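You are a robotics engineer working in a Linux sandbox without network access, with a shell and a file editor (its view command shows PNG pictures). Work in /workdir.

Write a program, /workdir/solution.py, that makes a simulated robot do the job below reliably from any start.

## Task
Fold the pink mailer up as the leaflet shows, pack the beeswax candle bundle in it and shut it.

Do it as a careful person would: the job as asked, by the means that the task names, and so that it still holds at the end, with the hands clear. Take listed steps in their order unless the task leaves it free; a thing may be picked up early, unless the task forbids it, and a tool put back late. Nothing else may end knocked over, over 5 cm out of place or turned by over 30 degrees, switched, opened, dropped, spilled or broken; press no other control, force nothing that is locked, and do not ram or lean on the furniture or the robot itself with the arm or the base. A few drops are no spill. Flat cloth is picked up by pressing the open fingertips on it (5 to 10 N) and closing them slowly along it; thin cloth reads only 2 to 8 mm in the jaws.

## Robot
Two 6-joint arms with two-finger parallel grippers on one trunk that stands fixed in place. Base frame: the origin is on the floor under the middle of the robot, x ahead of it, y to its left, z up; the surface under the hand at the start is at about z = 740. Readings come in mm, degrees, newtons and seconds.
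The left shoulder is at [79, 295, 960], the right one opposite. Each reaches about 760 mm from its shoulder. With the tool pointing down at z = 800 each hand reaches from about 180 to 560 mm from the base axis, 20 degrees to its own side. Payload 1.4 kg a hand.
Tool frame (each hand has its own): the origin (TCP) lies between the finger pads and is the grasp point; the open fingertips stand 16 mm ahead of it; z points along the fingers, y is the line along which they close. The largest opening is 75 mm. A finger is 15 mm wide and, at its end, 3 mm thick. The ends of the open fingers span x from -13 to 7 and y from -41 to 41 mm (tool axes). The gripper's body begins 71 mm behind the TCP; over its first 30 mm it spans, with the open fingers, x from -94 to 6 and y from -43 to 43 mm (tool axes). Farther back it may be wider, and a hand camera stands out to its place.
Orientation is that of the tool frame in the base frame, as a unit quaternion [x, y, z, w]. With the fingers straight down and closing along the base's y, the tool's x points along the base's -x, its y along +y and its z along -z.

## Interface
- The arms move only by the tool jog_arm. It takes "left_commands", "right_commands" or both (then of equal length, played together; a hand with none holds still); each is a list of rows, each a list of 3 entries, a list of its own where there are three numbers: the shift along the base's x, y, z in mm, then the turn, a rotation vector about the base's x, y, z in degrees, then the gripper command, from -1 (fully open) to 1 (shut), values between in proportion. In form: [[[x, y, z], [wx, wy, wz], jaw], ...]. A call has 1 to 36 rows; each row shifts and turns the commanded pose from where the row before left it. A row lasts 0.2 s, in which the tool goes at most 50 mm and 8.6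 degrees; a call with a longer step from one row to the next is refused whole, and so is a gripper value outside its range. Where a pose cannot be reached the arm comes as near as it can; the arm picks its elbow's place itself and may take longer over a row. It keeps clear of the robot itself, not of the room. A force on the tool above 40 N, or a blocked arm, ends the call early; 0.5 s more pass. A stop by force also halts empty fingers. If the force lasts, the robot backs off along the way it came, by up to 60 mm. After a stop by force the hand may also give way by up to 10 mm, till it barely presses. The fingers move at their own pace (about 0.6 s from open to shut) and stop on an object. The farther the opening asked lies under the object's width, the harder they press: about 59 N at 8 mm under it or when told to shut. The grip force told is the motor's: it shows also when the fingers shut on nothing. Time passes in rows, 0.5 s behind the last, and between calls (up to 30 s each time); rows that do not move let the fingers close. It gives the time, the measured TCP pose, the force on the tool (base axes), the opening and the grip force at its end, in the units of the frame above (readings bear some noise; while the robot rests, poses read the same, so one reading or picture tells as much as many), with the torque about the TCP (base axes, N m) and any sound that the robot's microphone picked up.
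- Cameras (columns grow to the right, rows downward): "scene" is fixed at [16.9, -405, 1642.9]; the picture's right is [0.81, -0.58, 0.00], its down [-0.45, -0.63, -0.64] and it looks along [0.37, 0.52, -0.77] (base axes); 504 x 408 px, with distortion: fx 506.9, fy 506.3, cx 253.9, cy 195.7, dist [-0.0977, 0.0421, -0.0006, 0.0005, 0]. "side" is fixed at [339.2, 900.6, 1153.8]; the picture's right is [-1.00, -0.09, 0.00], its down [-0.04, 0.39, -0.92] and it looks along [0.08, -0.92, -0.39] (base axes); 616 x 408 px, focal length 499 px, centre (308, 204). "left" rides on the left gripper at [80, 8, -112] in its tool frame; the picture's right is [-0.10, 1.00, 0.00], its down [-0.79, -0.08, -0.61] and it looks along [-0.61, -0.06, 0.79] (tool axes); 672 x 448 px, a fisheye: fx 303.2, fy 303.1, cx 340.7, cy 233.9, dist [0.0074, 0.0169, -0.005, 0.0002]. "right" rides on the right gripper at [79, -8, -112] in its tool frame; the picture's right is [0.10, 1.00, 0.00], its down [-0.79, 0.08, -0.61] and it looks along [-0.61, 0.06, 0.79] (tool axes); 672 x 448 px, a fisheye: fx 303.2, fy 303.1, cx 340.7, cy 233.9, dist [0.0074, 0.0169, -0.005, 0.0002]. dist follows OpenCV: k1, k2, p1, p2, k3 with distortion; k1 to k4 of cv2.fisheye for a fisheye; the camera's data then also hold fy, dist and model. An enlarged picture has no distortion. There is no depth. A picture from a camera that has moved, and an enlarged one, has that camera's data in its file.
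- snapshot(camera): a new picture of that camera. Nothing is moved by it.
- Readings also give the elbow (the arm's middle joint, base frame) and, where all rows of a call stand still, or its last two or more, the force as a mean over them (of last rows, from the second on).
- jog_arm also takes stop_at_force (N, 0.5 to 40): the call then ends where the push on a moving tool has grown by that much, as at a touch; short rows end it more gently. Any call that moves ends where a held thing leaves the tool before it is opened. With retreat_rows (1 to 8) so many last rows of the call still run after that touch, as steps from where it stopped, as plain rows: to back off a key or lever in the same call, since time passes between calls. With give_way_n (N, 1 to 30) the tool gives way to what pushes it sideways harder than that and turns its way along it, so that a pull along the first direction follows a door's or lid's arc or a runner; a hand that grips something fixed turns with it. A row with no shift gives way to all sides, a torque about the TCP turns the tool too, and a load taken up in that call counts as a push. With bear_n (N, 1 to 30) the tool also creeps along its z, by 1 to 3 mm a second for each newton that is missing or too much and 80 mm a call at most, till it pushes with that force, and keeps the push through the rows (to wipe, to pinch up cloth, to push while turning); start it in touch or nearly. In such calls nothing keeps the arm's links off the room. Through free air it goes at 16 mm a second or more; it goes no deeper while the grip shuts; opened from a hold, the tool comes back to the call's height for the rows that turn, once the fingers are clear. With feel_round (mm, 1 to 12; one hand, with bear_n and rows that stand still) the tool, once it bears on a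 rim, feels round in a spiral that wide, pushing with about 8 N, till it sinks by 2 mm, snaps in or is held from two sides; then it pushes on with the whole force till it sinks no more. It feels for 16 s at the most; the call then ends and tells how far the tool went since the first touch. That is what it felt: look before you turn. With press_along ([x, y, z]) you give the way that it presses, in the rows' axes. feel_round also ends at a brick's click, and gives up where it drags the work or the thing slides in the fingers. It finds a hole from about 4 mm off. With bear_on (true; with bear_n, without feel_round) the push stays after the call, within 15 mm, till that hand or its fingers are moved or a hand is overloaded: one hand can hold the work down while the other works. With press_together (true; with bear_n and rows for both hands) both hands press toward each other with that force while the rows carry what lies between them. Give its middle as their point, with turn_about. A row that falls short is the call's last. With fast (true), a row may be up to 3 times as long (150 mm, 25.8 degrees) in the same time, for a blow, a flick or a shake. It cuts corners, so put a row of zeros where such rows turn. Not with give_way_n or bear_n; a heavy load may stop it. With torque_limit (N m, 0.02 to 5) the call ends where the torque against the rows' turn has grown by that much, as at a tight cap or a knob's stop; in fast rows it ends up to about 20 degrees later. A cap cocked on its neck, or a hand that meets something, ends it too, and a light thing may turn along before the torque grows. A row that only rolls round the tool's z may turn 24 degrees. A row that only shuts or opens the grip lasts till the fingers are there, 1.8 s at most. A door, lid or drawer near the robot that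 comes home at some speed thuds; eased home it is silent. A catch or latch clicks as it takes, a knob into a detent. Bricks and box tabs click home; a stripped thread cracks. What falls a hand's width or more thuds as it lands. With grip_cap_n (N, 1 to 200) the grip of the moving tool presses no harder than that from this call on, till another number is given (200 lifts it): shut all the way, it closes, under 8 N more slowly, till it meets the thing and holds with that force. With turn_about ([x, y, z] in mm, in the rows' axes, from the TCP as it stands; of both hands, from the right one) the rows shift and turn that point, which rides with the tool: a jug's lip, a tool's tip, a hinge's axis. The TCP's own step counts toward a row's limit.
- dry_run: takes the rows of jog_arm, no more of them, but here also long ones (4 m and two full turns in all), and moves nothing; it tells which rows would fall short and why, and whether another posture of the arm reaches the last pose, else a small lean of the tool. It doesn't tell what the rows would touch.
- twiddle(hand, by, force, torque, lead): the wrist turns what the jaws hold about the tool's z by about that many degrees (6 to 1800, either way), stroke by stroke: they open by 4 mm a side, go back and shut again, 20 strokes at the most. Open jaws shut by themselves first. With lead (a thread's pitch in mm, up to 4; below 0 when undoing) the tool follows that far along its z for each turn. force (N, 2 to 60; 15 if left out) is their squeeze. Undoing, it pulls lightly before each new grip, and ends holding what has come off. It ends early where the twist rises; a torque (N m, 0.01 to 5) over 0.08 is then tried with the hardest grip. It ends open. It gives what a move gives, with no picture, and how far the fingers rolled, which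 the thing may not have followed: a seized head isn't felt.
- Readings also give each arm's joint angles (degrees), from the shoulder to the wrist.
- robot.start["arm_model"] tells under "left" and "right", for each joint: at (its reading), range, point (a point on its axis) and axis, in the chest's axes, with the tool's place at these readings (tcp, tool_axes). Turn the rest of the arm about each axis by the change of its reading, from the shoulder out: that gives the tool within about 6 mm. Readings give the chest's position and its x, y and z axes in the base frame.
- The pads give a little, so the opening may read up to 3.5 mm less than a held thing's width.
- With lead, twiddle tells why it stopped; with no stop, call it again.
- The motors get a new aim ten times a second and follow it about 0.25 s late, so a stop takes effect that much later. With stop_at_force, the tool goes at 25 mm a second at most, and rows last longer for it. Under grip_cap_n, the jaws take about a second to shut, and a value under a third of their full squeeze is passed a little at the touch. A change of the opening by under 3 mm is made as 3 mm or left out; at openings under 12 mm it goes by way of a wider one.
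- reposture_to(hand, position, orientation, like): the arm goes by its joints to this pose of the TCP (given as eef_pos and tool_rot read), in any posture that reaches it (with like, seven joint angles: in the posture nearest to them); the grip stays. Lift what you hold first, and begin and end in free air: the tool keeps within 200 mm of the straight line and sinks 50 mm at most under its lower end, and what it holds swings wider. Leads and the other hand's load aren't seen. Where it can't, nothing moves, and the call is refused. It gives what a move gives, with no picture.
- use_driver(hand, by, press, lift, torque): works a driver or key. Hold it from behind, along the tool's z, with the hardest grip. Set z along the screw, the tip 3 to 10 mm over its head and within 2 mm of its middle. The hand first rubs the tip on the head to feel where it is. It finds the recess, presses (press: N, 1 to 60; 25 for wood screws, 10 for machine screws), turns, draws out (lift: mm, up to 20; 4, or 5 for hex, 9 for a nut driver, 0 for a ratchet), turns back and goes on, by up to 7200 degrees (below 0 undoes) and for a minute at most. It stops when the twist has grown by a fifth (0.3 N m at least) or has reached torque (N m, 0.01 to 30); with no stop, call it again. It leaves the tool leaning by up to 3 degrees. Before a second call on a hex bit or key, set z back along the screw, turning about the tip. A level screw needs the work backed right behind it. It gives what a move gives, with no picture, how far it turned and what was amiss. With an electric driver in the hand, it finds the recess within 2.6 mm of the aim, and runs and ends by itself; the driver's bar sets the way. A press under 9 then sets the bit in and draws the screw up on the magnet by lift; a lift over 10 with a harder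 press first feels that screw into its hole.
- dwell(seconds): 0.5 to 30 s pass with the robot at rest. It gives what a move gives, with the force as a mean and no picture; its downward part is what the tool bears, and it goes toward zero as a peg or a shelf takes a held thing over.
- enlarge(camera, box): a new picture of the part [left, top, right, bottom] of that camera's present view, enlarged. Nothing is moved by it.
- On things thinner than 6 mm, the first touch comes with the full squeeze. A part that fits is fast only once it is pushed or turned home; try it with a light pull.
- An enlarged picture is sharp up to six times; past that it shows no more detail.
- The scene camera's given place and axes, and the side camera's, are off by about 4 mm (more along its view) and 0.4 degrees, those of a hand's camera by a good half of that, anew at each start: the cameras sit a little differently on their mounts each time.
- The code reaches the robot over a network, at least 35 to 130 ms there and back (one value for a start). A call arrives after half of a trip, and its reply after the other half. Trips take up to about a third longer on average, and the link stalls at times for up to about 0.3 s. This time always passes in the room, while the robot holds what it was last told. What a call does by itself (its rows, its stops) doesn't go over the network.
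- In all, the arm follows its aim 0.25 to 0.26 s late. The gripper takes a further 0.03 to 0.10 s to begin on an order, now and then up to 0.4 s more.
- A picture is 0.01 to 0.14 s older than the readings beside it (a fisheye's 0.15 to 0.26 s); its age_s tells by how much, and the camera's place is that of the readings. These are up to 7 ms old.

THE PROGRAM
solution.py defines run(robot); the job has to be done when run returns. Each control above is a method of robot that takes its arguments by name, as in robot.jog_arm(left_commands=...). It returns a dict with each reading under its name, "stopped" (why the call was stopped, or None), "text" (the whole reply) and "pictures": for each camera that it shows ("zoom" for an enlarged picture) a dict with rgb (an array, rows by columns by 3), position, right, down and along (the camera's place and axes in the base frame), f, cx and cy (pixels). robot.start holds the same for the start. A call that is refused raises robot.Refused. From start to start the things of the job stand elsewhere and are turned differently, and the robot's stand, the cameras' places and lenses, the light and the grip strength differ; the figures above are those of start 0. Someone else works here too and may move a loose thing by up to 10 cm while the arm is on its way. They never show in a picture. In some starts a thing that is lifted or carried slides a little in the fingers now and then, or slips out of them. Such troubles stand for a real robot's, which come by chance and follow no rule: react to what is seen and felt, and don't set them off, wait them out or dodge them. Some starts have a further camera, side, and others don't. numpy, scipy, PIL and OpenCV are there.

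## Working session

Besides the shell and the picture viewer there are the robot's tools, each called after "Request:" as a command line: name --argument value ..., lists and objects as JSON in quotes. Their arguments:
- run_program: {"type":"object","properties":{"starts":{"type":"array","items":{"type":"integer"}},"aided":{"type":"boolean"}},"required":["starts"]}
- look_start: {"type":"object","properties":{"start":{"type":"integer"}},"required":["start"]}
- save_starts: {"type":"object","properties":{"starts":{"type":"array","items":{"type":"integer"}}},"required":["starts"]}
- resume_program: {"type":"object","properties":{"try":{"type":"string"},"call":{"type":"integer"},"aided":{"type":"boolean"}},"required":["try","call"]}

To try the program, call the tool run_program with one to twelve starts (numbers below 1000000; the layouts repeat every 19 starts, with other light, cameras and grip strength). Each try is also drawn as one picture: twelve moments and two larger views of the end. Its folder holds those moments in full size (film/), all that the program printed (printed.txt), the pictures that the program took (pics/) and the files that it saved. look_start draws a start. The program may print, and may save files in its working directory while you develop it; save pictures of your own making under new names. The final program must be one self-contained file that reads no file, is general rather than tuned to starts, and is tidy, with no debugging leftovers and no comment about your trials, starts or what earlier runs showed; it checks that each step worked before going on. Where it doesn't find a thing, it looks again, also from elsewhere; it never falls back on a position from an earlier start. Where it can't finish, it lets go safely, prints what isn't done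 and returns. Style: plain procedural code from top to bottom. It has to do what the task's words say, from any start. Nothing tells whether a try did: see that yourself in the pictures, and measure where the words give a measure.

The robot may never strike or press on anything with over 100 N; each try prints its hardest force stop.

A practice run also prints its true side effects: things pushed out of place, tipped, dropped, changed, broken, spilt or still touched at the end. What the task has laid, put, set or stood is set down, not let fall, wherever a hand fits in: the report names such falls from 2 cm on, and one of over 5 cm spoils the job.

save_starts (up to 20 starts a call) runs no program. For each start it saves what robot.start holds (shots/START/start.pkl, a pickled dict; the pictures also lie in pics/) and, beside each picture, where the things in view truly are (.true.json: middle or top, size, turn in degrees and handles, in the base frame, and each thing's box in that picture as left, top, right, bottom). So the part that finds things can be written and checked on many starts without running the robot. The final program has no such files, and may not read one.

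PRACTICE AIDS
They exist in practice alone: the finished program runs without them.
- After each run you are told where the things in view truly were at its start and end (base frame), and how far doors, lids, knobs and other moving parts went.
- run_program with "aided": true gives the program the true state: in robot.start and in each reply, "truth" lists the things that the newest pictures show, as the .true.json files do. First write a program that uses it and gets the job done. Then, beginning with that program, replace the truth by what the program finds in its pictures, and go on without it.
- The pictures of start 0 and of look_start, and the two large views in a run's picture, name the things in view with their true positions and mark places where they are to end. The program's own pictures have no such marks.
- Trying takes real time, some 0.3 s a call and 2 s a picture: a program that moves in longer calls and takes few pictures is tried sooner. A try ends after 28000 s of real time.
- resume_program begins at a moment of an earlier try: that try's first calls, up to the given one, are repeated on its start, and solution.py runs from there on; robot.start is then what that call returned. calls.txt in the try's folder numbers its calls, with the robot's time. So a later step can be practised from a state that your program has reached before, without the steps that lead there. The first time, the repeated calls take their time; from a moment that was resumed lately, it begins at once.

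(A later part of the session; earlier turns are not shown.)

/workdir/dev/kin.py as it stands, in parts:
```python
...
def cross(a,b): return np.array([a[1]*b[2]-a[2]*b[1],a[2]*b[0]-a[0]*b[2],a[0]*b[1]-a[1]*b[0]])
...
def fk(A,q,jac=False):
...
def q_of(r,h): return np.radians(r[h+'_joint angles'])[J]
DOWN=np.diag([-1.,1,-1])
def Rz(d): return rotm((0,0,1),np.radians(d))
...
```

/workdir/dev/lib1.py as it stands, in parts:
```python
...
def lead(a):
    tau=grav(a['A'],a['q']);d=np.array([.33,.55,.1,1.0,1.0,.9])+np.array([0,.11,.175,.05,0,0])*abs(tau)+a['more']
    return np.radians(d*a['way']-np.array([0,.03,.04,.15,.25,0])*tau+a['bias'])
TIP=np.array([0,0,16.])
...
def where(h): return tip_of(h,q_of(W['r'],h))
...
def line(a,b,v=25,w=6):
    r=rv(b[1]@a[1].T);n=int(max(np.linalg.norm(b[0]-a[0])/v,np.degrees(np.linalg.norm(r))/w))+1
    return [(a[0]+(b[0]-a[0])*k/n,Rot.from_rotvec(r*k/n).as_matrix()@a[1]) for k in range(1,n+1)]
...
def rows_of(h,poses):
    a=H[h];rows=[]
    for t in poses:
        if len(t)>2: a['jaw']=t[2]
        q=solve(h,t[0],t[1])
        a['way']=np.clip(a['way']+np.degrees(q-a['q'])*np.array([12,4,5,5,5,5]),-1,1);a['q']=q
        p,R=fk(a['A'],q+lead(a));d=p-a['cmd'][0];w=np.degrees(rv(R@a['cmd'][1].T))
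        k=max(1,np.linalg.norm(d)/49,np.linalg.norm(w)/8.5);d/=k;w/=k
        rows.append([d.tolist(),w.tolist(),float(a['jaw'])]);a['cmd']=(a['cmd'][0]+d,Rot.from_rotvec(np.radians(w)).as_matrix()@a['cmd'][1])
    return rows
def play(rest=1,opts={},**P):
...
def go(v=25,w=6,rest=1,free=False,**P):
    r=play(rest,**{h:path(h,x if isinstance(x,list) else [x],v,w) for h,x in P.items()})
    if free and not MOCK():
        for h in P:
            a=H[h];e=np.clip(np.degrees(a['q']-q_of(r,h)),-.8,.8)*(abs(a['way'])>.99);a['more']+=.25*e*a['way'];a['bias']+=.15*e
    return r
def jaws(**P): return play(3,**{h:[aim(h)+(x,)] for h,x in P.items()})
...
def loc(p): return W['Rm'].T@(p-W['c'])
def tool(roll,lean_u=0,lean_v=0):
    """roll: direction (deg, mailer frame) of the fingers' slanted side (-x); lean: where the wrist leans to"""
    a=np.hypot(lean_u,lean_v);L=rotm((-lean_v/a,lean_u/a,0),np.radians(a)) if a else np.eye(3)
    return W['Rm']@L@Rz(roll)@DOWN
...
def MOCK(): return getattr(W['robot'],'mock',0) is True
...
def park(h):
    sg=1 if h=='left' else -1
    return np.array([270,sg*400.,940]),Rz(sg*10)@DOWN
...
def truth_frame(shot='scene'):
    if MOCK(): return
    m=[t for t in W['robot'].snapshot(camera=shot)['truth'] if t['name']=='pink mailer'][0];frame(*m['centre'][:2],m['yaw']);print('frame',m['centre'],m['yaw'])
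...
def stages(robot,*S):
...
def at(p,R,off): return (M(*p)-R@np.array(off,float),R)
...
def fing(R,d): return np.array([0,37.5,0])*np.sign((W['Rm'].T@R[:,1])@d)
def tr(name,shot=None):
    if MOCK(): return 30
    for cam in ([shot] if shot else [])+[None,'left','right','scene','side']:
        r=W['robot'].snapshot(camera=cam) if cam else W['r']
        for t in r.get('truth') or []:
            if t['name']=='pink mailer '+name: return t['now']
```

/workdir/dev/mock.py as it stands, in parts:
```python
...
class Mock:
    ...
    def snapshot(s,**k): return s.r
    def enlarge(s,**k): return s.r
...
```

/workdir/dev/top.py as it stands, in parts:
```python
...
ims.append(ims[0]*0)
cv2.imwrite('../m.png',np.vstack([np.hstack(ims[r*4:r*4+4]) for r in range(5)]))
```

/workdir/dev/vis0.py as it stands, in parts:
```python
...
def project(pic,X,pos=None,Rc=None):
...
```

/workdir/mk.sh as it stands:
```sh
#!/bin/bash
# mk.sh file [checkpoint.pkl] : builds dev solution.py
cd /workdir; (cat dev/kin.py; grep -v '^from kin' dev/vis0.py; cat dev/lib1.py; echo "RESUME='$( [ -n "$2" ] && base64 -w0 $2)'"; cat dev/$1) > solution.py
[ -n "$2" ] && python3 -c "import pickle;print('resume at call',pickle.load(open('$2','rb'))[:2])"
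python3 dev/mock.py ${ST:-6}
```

Request:
resume_program --try "015_start6" --call 24 --aided true

```text
start 6: the program ran to its end; ended at 94 s after 23 calls; force stops 0; side effects: none; picture: runs/035_start6/film.png
truly, at the start (base frame, mm): pink mailer middle [323.0, 268.0, 741.0], turned -90.0 degrees; beeswax candle bundle middle [485.0, -208.0, 757.0], turned -54.0 degrees; pink mailer inside top [327.0, 268.0, 743.0], turned -90.0 degrees; pink mailer front wall middle [244.0, 267.0, 741.0], turned to 0.0 degrees (shut 90.0, open 0.0); pink mailer left front ear middle [244.0, 383.0, 741.0], turned to -0.0 degrees (shut 90.0, open 0.0); pink mailer left outer wall middle [322.0, 389.0, 741.0], turned to -0.0 degrees (shut 90.0, open 0.0); pink mailer back wall middle [403.0, 268.0, 741.0], turned to -0.0 degrees (shut 90.0, open 0.0); pink mailer right front ear middle [246.0, 151.0, 741.0], turned to -0.0 degrees (shut 90.0, open 0.0); pink mailer left wall top middle [322.0, 418.0, 741.0], turned to 0.0 degrees (shut 90.0, open 0.0); pink mailer right outer wall middle [324.0, 146.0, 741.0], turned to -0.0 degrees (shut 90.0, open 0.0); pink mailer left back ear middle [400.0, 384.0, 741.0], turned to 0.0 degrees (shut 90.0, open 0.0); pink mailer left inner wall middle [322.0, 446.0, 741.0], turned to 0.0 degrees (shut 90.0, open 0.0); pink mailer right wall top middle [324.0, 117.0, 741.0], turned to 0.0 degrees (shut 90.0, open 0.0); pink mailer right back ear middle [402.0, 152.0, 741.0], turned to 0.0 degrees (shut 90.0, open 0.0); pink mailer right inner wall middle [324.0, 89.0, 741.0], turned to 0.0 degrees (shut 90.0, open 0.0); pink mailer lid middle [481.0, 269.0, 741.0], turned to -0.0 degrees (shut 90.0, open 0.0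)
truly, at the end (base frame, mm): pink mailer middle [340.0, 40.0, 742.0], turned -84.0 degrees; beeswax candle bundle middle [485.0, -208.0, 757.0], turned -54.0 degrees; pink mailer inside top [344.0, 40.0, 743.0], turned -84.0 degrees; pink mailer left inner wall middle [322.0, 217.0, 742.0], turned to -1.0 degrees (shut 90.0, open 0.0); pink mailer left wall top middle [324.0, 189.0, 742.0], turned to 1.4 degrees (shut 90.0, open 0.0); pink mailer left outer wall middle [327.0, 161.0, 742.0], turned to -0.0 degrees (shut 90.0, open 0.0); pink mailer left back ear middle [406.0, 163.0, 742.0], turned to 0.3 degrees (shut 90.0, open 0.0); pink mailer left front ear middle [250.0, 147.0, 743.0], turned to 0.0 degrees (shut 90.0, open 0.0); pink mailer left lid wing middle [487.0, 158.0, 742.0], turned to 0.2 degrees (shut 90.0, open 0.0); pink mailer back wall middle [419.0, 48.0, 742.0], turned to 0.0 degrees (shut 90.0, open 0.0); pink mailer front wall middle [261.0, 32.0, 743.0], turned to 3.5 degrees (shut 90.0, open 0.0); pink mailer lid middle [496.0, 56.0, 742.0], turned to -0.0 degrees (shut 90.0, open 0.0); pink mailer tuck flap middle [570.0, 63.0, 742.0], turned to 0.0 degrees (shut 90.0, open 0.0); pink mailer right outer wall middle [352.0, -81.0, 742.0], turned to 0.0 degrees (shut 90.0, open 0.0); pink mailer right back ear middle [429.0, -68.0, 742.0], turned to 0.0 degrees (shut 90.0, open 0.0); pink mailer right front ear middle [274.0, -84.0, 743.0], turned to 0.0 degrees (shut 90.0, open 0.0)
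truly, parts that move: pink mailer front wall turns from 90 (shut) to 0 (open) degrees: 0 at the start, 0 to 19.6 on the way, 3.5 at the end; pink mailer left front ear turns from 90 (shut) to 0 (open) degrees: -0 at the start, -0 to -0 on the way, 0 at the end; pink mailer left outer wall turns from 90 (shut) to 0 (open) degrees: -0 at the start, -0.2 to 0.2 on the way, -0 at the end; pink mailer back wall turns from 90 (shut) to 0 (open) degrees: -0 at the start, -0 to -0 on the way, 0 at the end; pink mailer right front ear turns from 90 (shut) to 0 (open) degrees: -0 at the start, -0 to -0 on the way, 0 at the end; pink mailer left wall top turns from 90 (shut) to 0 (open) degrees: 0 at the start, 0 to 11.6 on the way, 1.4 at the end; pink mailer right outer wall turns from 90 (shut) to 0 (open) degrees: -0 at the start, -0 to -0 on the way, 0 at the end; pink mailer left back ear turns from 90 (shut) to 0 (open) degrees: 0 at the start, 0 to 0.3 on the way, 0.3 at the end
frame [340.0, 40.0, 742.0] -84.0
--- front wall 8 -30 22
[ -35.3 -123.3   -1.2] [-33.8 -48.9  -0.1] w 74.4 gf 0.0 F [-1.3 -8.1 26.5]
[ -34.8 -107.6   -0.7] [-34.3 -49.3  -0.2] w 58.3 gf 17.8 F [-0.3 -8.5 22.7]
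4 [ -34.1 -106.5    4.1] [-33.7 -48.5   0.3] w 58.1 gf 17.6 F [-1.1 -7.2 23.4] 5.5
10 [ -33.6 -106.    10.8] [-33.3 -49.8   0.6] w 57.1 gf 17.8 F [-0.9 -6.1 20.4] 13.0
16 [ -33.5 -104.    16.7] [-34.1 -54.    1.4] w 52.3 gf 9.2 F [-0.1 -3.7 18. ] 19.6
22 [-32.6 -89.   14.9] [-33.5 -58.6   1.9] w 33.1 gf 0.0 F [-1.1 -1.3 16.1] 3.5
rel 3.5
frame [340.0, 39.0, 742.0] -84.0
--- left wall top 8 -30 22
[-138.    -1.8   -1.6] [-212.4   -2.8   -3.5] w 74.4 gf 0.0 F [-5.5 -3.2 30.1]
[-137.3   -1.4   -0.5] [-203.5   -2.2   -2.6] w 66.2 gf 17.8 F [-8.  -2.1 25.6]
4 [-137.8   -1.5   -0.6] [-203.7   -2.4    2.6] w 66.0 gf 17.4 F [-5.4 -1.2 24.5] 3.8
10 [-139.2   -2.3   -0.7] [-202.4   -2.7   10.5] w 64.1 gf 15.7 F [-4.  -1.  24.5] 7.8
16 [-147.5   -3.3    0.1] [-200.1   -2.5   16.8] w 55.2 gf 7.7 F [-3.4 -1.5 21.1] 11.6
rel 1.4
== lift done, call 47
```

```bash
cd /workdir/dev; cat > an4.py <<'E'
import pickle,numpy as np,sys
from kin import *
np.set_printoptions(precision=2,suppress=True,linewidth=200)
n,name,H,W=pickle.load(open(sys.argv[1],'rb'))
X=[];Y=[]
for h,qc,q,w,way,qa in W['log']:
    p,R,Jm,P=fk(H[h]['A'],q,True);Jm[:3]/=1000
    tau=Jm.T@w;X.append(qc-q);Y.append(tau)
    print(h[0],np.degrees(qc-q),tau,W['Rm'].T@w[:3],W['Rm'].T@w[3:])
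X=np.array(X);Y=np.array(Y)
for j in range(6):
    k=np.polyfit(X[:,j],Y[:,j],1);print(j,k,(Y[:,j]-np.polyval(k,X[:,j])).std())
E
python3 an4.py ../runs/035_start6/ck_lift.pkl
```

```text
r [-0.11  1.01 -1.38  0.96  0.86 -0.66] [-0.    0.33  1.14  0.58 -0.16  0.08] [-1.78 -2.63 -1.9 ] [ 0.12  0.05 -0.04]
l [ 0.04  0.57 -0.53  0.94 -0.22 -0.68] [ 0.02  0.23  0.68  0.31 -0.05  0.04] [ 0.74 -1.59 -1.3 ] [0.05 0.   0.02]
l [ 0.17  1.19  0.68 -1.6   0.58 -0.92] [ 0.19 -0.28 -0.36 -0.05 -0.16  0.06] [ 1.08 -0.21  0.9 ] [-0.1   0.08  0.04]
l [ 0.07  1.11  0.64 -1.3   0.58 -0.92] [ 0.04 -0.41 -0.14  0.18 -0.1   0.11] [ 0.16 -0.42  1.8 ] [-0.1   0.05  0.09]
l [-0.97  5.88  1.44 -7.42 -1.32 -1.01] [ 1.96 -7.08 -2.05  1.69  0.24  0.28] [-1.25 -8.11 26.5 ] [ 0.96 -0.13 -0.08]
l [-1.6   5.02  1.23 -6.13 -1.52 -1.75] [ 2.2  -6.05 -1.6   1.65 -0.19  0.33] [-0.29 -8.52 22.7 ] [ 0.67 -0.1  -0.06]
l [-1.31  5.24  1.21 -6.   -1.99 -1.42] [ 1.83 -6.36 -1.67  1.81  0.    0.25] [-1.06 -7.23 23.4 ] [ 0.83 -0.09 -0.15]
l [-1.21  5.23  1.39 -6.23 -1.51 -1.27] [ 1.41 -5.68 -1.42  1.76 -0.12  0.44] [-0.95 -6.13 20.4 ] [ 0.89 -0.08  0.01]
l [-0.95  5.17  1.41 -6.44 -0.81 -1.8 ] [ 0.96 -5.35 -1.7   1.46 -0.24  0.34] [-0.09 -3.71 18.  ] [ 0.74 -0.13 -0.02]
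l [-0.12  4.52  1.65 -5.62 -0.34 -1.91] [ 0.11 -4.61 -1.22  1.74 -0.24  0.34] [-1.14 -1.29 16.1 ] [ 0.29 -0.01  0.01]
l [ 0.12 -0.43  1.71 -2.97  2.05  0.52] [-0.2  -2.19 -2.42 -0.78 -0.1  -0.1 ] [3.88 3.41 4.2 ] [ 0.07 -0.02 -0.05]
l [ 0.22 -1.76 -0.7   1.26  0.75  0.62] [ 0.02  0.56 -0.05 -0.57  0.03 -0.19] [ 0.67  0.63 -2.7 ] [ 0.02 -0.14 -0.07]
l [-0.42  0.79  0.65 -1.25  0.85  0.8 ] [ 0.03 -0.77 -0.69 -0.05 -0.1  -0.07] [0.19 0.88 2.6 ] [-0.07 -0.04 -0.08]
l [-0.42  0.99  0.84 -1.36  0.85  0.7 ] [ 0.05 -0.65 -0.5   0.01 -0.07 -0.07] [0.16 0.59 2.3 ] [-0.07 -0.01 -0.08]
l [ 0.54  5.65  1.68 -7.88  2.95  1.06] [-0.98 -7.2  -2.    1.98 -0.98 -0.24] [-5.47 -3.25 30.1 ] [ 0.18 -0.99 -0.02]
l [ 1.63  4.89  1.5  -7.71  3.65  1.61] [-1.81 -6.21 -1.59  1.78 -0.32 -0.3 ] [-7.96 -2.08 25.6 ] [ 0.27 -0.87  0.06]
l [ 1.46  4.98  1.66 -7.06  3.21  1.29] [-1.26 -6.22 -2.02  1.57 -0.35 -0.25] [-5.36 -1.25 24.5 ] [ 0.22 -0.81  0.06]
l [ 0.85  4.94  2.   -7.68  2.17  0.78] [-1.   -6.26 -2.02  1.83 -0.13 -0.26] [-4.02 -0.98 24.5 ] [ 0.11 -0.73  0.11]
l [ 0.47  4.77  1.99 -8.    0.8   1.24] [-0.67 -5.33 -1.35  1.94  0.27 -0.37] [-3.37 -1.46 21.1 ] [ 0.2  -0.56  0.01]
l [-0.18 -0.49  2.07 -3.8  -1.3  -0.49] [-0.09 -2.13 -2.26 -0.63  0.07  0.11] [1.7  3.74 5.  ] [ 0.04 -0.11  0.1 ]
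l [-0.08 -2.08  0.11  0.92 -0.7  -0.29] [ 0.05  0.38  0.17 -0.22 -0.05  0.1 ] [ 0.29 -0.13 -1.8 ] [ 0.1  -0.    0.04]
0 [-68.36   0.03] 0.3088825682692956
1 [-58.03  -0.64] 1.07314931991089
2 [-56.75  -0.09] 0.39113919053888585
3 [-14.08  -0.13] 0.5461514612664764
4 [-4.5  -0.09] 0.2074794433124243
5 [-11.55  -0.01] 0.07603239173336998
```

```bash
cd /workdir; python3 - <<'E'
s=open('dev/lib1.py').read()
s=s.replace("""        p,R=fk(a['A'],q+lead(a));d""","""        if len(t)>3: a['wrench']=t[3]
        _,R,Jm,_=fk(a['A'],q,True);Wr=a.get('wrench',np.zeros(6));dq=Jm.T@np.r_[Wr[:3],Wr[3:]+np.cross(R@TIP,Wr[:3])]/1000/np.array([80,80,80,11.5,10,10])
        p,R=fk(a['A'],q+lead(a)+dq);d""")
open('dev/lib1.py','w').write(s)
E
cat > dev/e13.py <<'E'
def pre(): pass
def jw(w): return 1-w/37.5
def fingers(h):
    p,R=where(h);w=W['r'][h+'_gripper_width']/2
    return f"{loc(p-R[:,1]*w)} {loc(p+R[:,1]*w)} w {2*w} gf {W['r'][h+'_finger_force']} F {(W['Rm'].T@W['r'][h+'_ft_force'])}"
def pinch_up(h,name,p,d,L,roll,a=17,N=25):
    d=np.array(d,float)
    def pose(psi,w,z,a=a,N=0,s=1):
        R=tool(roll,*(-psi*d));o=fing(R,[*-d,0])*w/75;F=np.array([0,0,-N])
        return at((*(p-a*d),z),R,o)+(jw(w),np.r_[F,np.cross(R@o*s,F)])
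    truth_frame(h);print('---',name)
    go(**{h:[pose(0,75,80)[:2],pose(0,75,30)[:2]]})
    go(v=8,free=True,**{h:pose(-2,75,8)[:2]})
    play(1,**{h:[pose(-2,75,z) for z in(5,3)]+[pose(-2,75,1,N=n,s=.6) for n in(5,10,15,20,N)]});print(fingers(h))
    w=L+a
    play(2,**{h:[pose(-2,w-4,1,a-2,N,.7)]});print(fingers(h))
    for s,k in(((0,2),4),((5,8),4),((11,14),7),((17,20),7),((24,28),10),((32,36),13)):
        play(0,**{h:[pose(x,w-k,1,a-k+2,N) for x in s]});print(s[-1],fingers(h),tr(name))
    play(3,**{h:[pose(s[-1],75,1,a-k+2,8)]})
    play(0,**{h:[pose(s[-1],75,3,a-k+2,0)]})
    go(**{h:pose(s[-1],75,70)[:2]});print('rel',tr(name))
def lift():
    go(right=park('right'));jaws(left=-1)
    pinch_up('left','front wall',np.array([-35,-54.]),(0,-1),51.4,0)
    pinch_up('left','left wall top',np.array([-146.7,0.]),(-1,0),57,90)
def look():
    for k,r in enumerate((0,90)):
        go(left=(np.array([330,250,850.]),Rz(r)@DOWN))
        if MOCK(): continue
        c=W['robot'].snapshot(camera='side')['pictures']['side'];x,y=project(c,np.array([[330,250,990.]]))[0]
        pickle.dump((W['robot'].enlarge(camera='side',box=[int(x-130),max(0,int(y-130)),int(x+130),int(y+130)])['pictures']['zoom'],where('left'),q_of(W['r'],'left'),H['left']),open(f'hand{k}.pkl','wb'))
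def run(robot): stages(robot,pre,lift,look)
E
./mk.sh e13.py runs/015_start6/ck_pre.pkl; python3 -c "
import pickle;print(pickle.load(open('shots/6/start.pkl','rb'))['pictures'].keys())"
```

```text
resume at call (24, 'pre')
mock ok 99
dict_keys(['scene', 'right', 'left', 'side'])
```

Request:
resume_program --try "015_start6" --call 24 --aided true

```text
start 6: the program ran to its end; ended at 103 s after 36 calls; force stops 0; side effects: none; picture: runs/036_start6/film.png
truly, at the start (base frame, mm): pink mailer middle [323.0, 268.0, 741.0], turned -90.0 degrees; beeswax candle bundle middle [485.0, -208.0, 757.0], turned -54.0 degrees; pink mailer inside top [327.0, 268.0, 743.0], turned -90.0 degrees; pink mailer front wall middle [244.0, 267.0, 741.0], turned to 0.0 degrees (shut 90.0, open 0.0); pink mailer left front ear middle [244.0, 383.0, 741.0], turned to -0.0 degrees (shut 90.0, open 0.0); pink mailer left outer wall middle [322.0, 389.0, 741.0], turned to -0.0 degrees (shut 90.0, open 0.0); pink mailer back wall middle [403.0, 268.0, 741.0], turned to -0.0 degrees (shut 90.0, open 0.0); pink mailer right front ear middle [246.0, 151.0, 741.0], turned to -0.0 degrees (shut 90.0, open 0.0); pink mailer left wall top middle [322.0, 418.0, 741.0], turned to 0.0 degrees (shut 90.0, open 0.0); pink mailer right outer wall middle [324.0, 146.0, 741.0], turned to -0.0 degrees (shut 90.0, open 0.0); pink mailer left back ear middle [400.0, 384.0, 741.0], turned to 0.0 degrees (shut 90.0, open 0.0); pink mailer left inner wall middle [322.0, 446.0, 741.0], turned to 0.0 degrees (shut 90.0, open 0.0); pink mailer right wall top middle [324.0, 117.0, 741.0], turned to 0.0 degrees (shut 90.0, open 0.0); pink mailer right back ear middle [402.0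, 152.0, 741.0], turned to 0.0 degrees (shut 90.0, open 0.0); pink mailer right inner wall middle [324.0, 89.0, 741.0], turned to 0.0 degrees (shut 90.0, open 0.0); pink mailer lid middle [481.0, 269.0, 741.0], turned to -0.0 degrees (shut 90.0, open 0.0)
truly, at the end (base frame, mm): pink mailer middle [342.0, 41.0, 742.0], turned -84.0 degrees; beeswax candle bundle middle [485.0, -208.0, 757.0], turned -54.0 degrees; pink mailer inside top [346.0, 42.0, 743.0], turned -84.0 degrees; pink mailer left inner wall middle [324.0, 219.0, 742.0], turned to -0.9 degrees (shut 90.0, open 0.0); pink mailer left wall top middle [327.0, 191.0, 742.0], turned to 1.3 degrees (shut 90.0, open 0.0); pink mailer left outer wall middle [330.0, 162.0, 742.0], turned to -0.0 degrees (shut 90.0, open 0.0); pink mailer left back ear middle [408.0, 165.0, 742.0], turned to 0.4 degrees (shut 90.0, open 0.0); pink mailer left front ear middle [253.0, 149.0, 747.0], turned to 0.0 degrees (shut 90.0, open 0.0); pink mailer left lid wing middle [490.0, 160.0, 742.0], turned to 0.2 degrees (shut 90.0, open 0.0); pink mailer back wall middle [422.0, 50.0, 742.0], turned to 0.0 degrees (shut 90.0, open 0.0); pink mailer front wall middle [264.0, 34.0, 747.0], turned to 12.6 degrees (shut 90.0, open 0.0); pink mailer lid middle [499.0, 57.0, 742.0], turned to -0.0 degrees (shut 90.0, open 0.0); pink mailer tuck flap middle [573.0, 65.0, 742.0], turned to 0.0 degrees (shut 90.0, open 0.0); pink mailer right outer wall middle [355.0, -79.0, 742.0], turned to 0.1 degrees (shut 90.0, open 0.0); pink mailer right back ear middle [432.0, -66.0, 742.0], turned to 0.0 degrees (shut 90.0, open 0.0); pink mailer right front ear middle [277.0, -82.0, 747.0], turned to 0.2 degrees (shut 90.0, open 0.0)
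truly, parts that move: pink mailer front wall turns from 90 (shut) to 0 (open) degrees: 0 at the start, 0 to 36.6 on the way, 12.6 at the end; pink mailer left front ear turns from 90 (shut) to 0 (open) degrees: -0 at the start, -0 to -0 on the way, 0 at the end; pink mailer left outer wall turns from 90 (shut) to 0 (open) degrees: -0 at the start, -0.2 to 0.7 on the way, -0 at the end; pink mailer back wall turns from 90 (shut) to 0 (open) degrees: -0 at the start, -0 to 0.2 on the way, 0 at the end; pink mailer right front ear turns from 90 (shut) to 0 (open) degrees: -0 at the start, -0 to 0.2 on the way, 0.2 at the end; pink mailer left wall top turns from 90 (shut) to 0 (open) degrees: 0 at the start, 0 to 11.4 on the way, 1.3 at the end; pink mailer right outer wall turns from 90 (shut) to 0 (open) degrees: -0 at the start, -0 to 0.3 on the way, 0.1 at the end; pink mailer left back ear turns from 90 (shut) to 0 (open) degrees: 0 at the start, 0 to 0.4 on the way, 0.4 at the end
frame [340.0, 40.0, 742.0] -84.0
--- front wall
[ -38.4 -114.8   -2.8] [-38.7 -40.4  -1.3] w 74.4 gf 0.1 F [-1.4  4.4 27.8]
[ -36.8 -109.4   -1.5] [-37.5 -42.7  -0.6] w 66.7 gf 12.9 F [-1.  -5.6 27.3]
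2 [ -37.3 -109.5    2.7] [-37.9 -42.9  -0.6] w 66.7 gf 12.5 F [-0.4 -3.8 24.8] 5.2
8 [ -37.4 -108.1    9.2] [-37.9 -42.8  -0.5] w 66.0 gf 9.8 F [ 0.2 -4.6 25.3] 13.0
14 [ -37.  -105.6   15.3] [-37.3 -45.1   0.1] w 62.4 gf 7.6 F [-0.9 -4.6 25.6] 19.6
20 [ -36.8 -102.3   21.4] [-37.2 -44.4   0.2] w 61.7 gf 3.8 F [-1.1 -3.3 25.6] 27.4
28 [-36.5 -96.8  28.1] [-36.7 -44.1   0.5] w 59.5 gf 3.9 F [-0.9 -3.5 26.7] 36.6
36 [-36.4 -89.9  31.6] [-36.3 -45.6   0.3] w 54.2 gf 0.1 F [-0.2 -2.7 24.9] 12.6
rel 12.6
frame [342.0, 39.0, 742.0] -84.0
--- left wall top
[-131.9   -0.4   -1.4] [-206.8   -0.3   -3.8] w 74.9 gf 0.1 F [ 0.2 -0.1 27.1]
[-131.5   -0.4   -1.3] [-204.5    0.    -3.8] w 73.0 gf 18.0 F [-1.1  0.5 28.6]
2 [-132.1   -0.1   -0.9] [-204.8    0.1    1.9] w 72.7 gf 16.2 F [-2.2 -1.4 24.2] 3.3
8 [-131.     0.8   -0.5] [-202.3    0.9   10. ] w 72.0 gf 13.3 F [-1.5 -1.3 24.2] 7.6
14 [-134.1    0.4   -0.4] [-200.3    0.5   16. ] w 68.2 gf 6.8 F [-1.9 -1.8 24.2] 11.4
20 [-134.     1.1   -0.1] [-196.6    1.1   23. ] w 66.7 gf 0.1 F [-1.9 -0.5 24.8] 1.3
28 [-134.     0.2   -0.6] [-190.    -0.    28.1] w 62.9 gf 0.1 F [-2.1 -1.4 24.6] 1.3
36 [-133.9    0.2   -0.8] [-183.6   -0.    34. ] w 60.7 gf 0.1 F [-0.5 -0.8 25.4] 1.3
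rel 1.3
== lift done, call 54
== look done, call 60
```

```bash
cd /workdir/dev; cat > an5.py <<'E'
import pickle,numpy as np,cv2
from kin import *
from vis0 import project
out=[]
for k in(0,1):
    pic,(p,R),q,Hh=pickle.load(open(f'../runs/036_start6/hand{k}.pkl','rb'))
    im=(255*(pic['rgb']/255.)**.5).astype('u1');s=900/im.shape[0];im=cv2.resize(im,None,fx=s,fy=s)
    ax=R[:,0] if k==0 else R[:,1]
    c=p if k==0 else p-44*R[:,0]
    for t in range(-150,151,50):
        a=project(pic,np.array([c+t*ax+R[:,2]*z for z in(10,-330)]))*s;cv2.line(im,tuple(a[0].astype(int)),tuple(a[1].astype(int)),(0,255,255),1);cv2.putText(im,str(t),tuple(a[0].astype(int)+[0,20]),0,.6,(255,0,0),2)
    for z in range(0,301,50):
        a=project(pic,np.array([c+t*ax-R[:,2]*z for t in(-150,150)]))*s;cv2.line(im,tuple(a[0].astype(int)),tuple(a[1].astype(int)),(0,255,255),1);cv2.putText(im,str(z),tuple(a[0].astype(int)),0,.6,(255,0,0),2)
    out.append(im[:,100:800])
    P=fk(Hh['A'],q,True)[3];print(((P-p)@R).round())
cv2.imwrite('../m.png',np.hstack(out)[...,::-1])
print(np.degrees(Hh['A']['lim']))
E
python3 an5.py
```

```text
[[ 270.   52.  -69.]
 [ 251.   49. -110.]
 [ 181.   40. -365.]
 [ -45.    3. -259.]
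 [ -84.   -4. -185.]
 [ -45.    2. -150.]]
[[ -51.  271.  -71.]
 [ -50.  251. -112.]
 [ -49.  224. -374.]
 [ -46.   -0. -259.]
 [ -46.  -40. -186.]
 [ -46.   -1. -150.]]
[[-148.  173.]
 [ -88.  118.]
 [   2.  175.]
 [ -88.   88.]
 [   2.  178.]
 [-118.  118.]]
```

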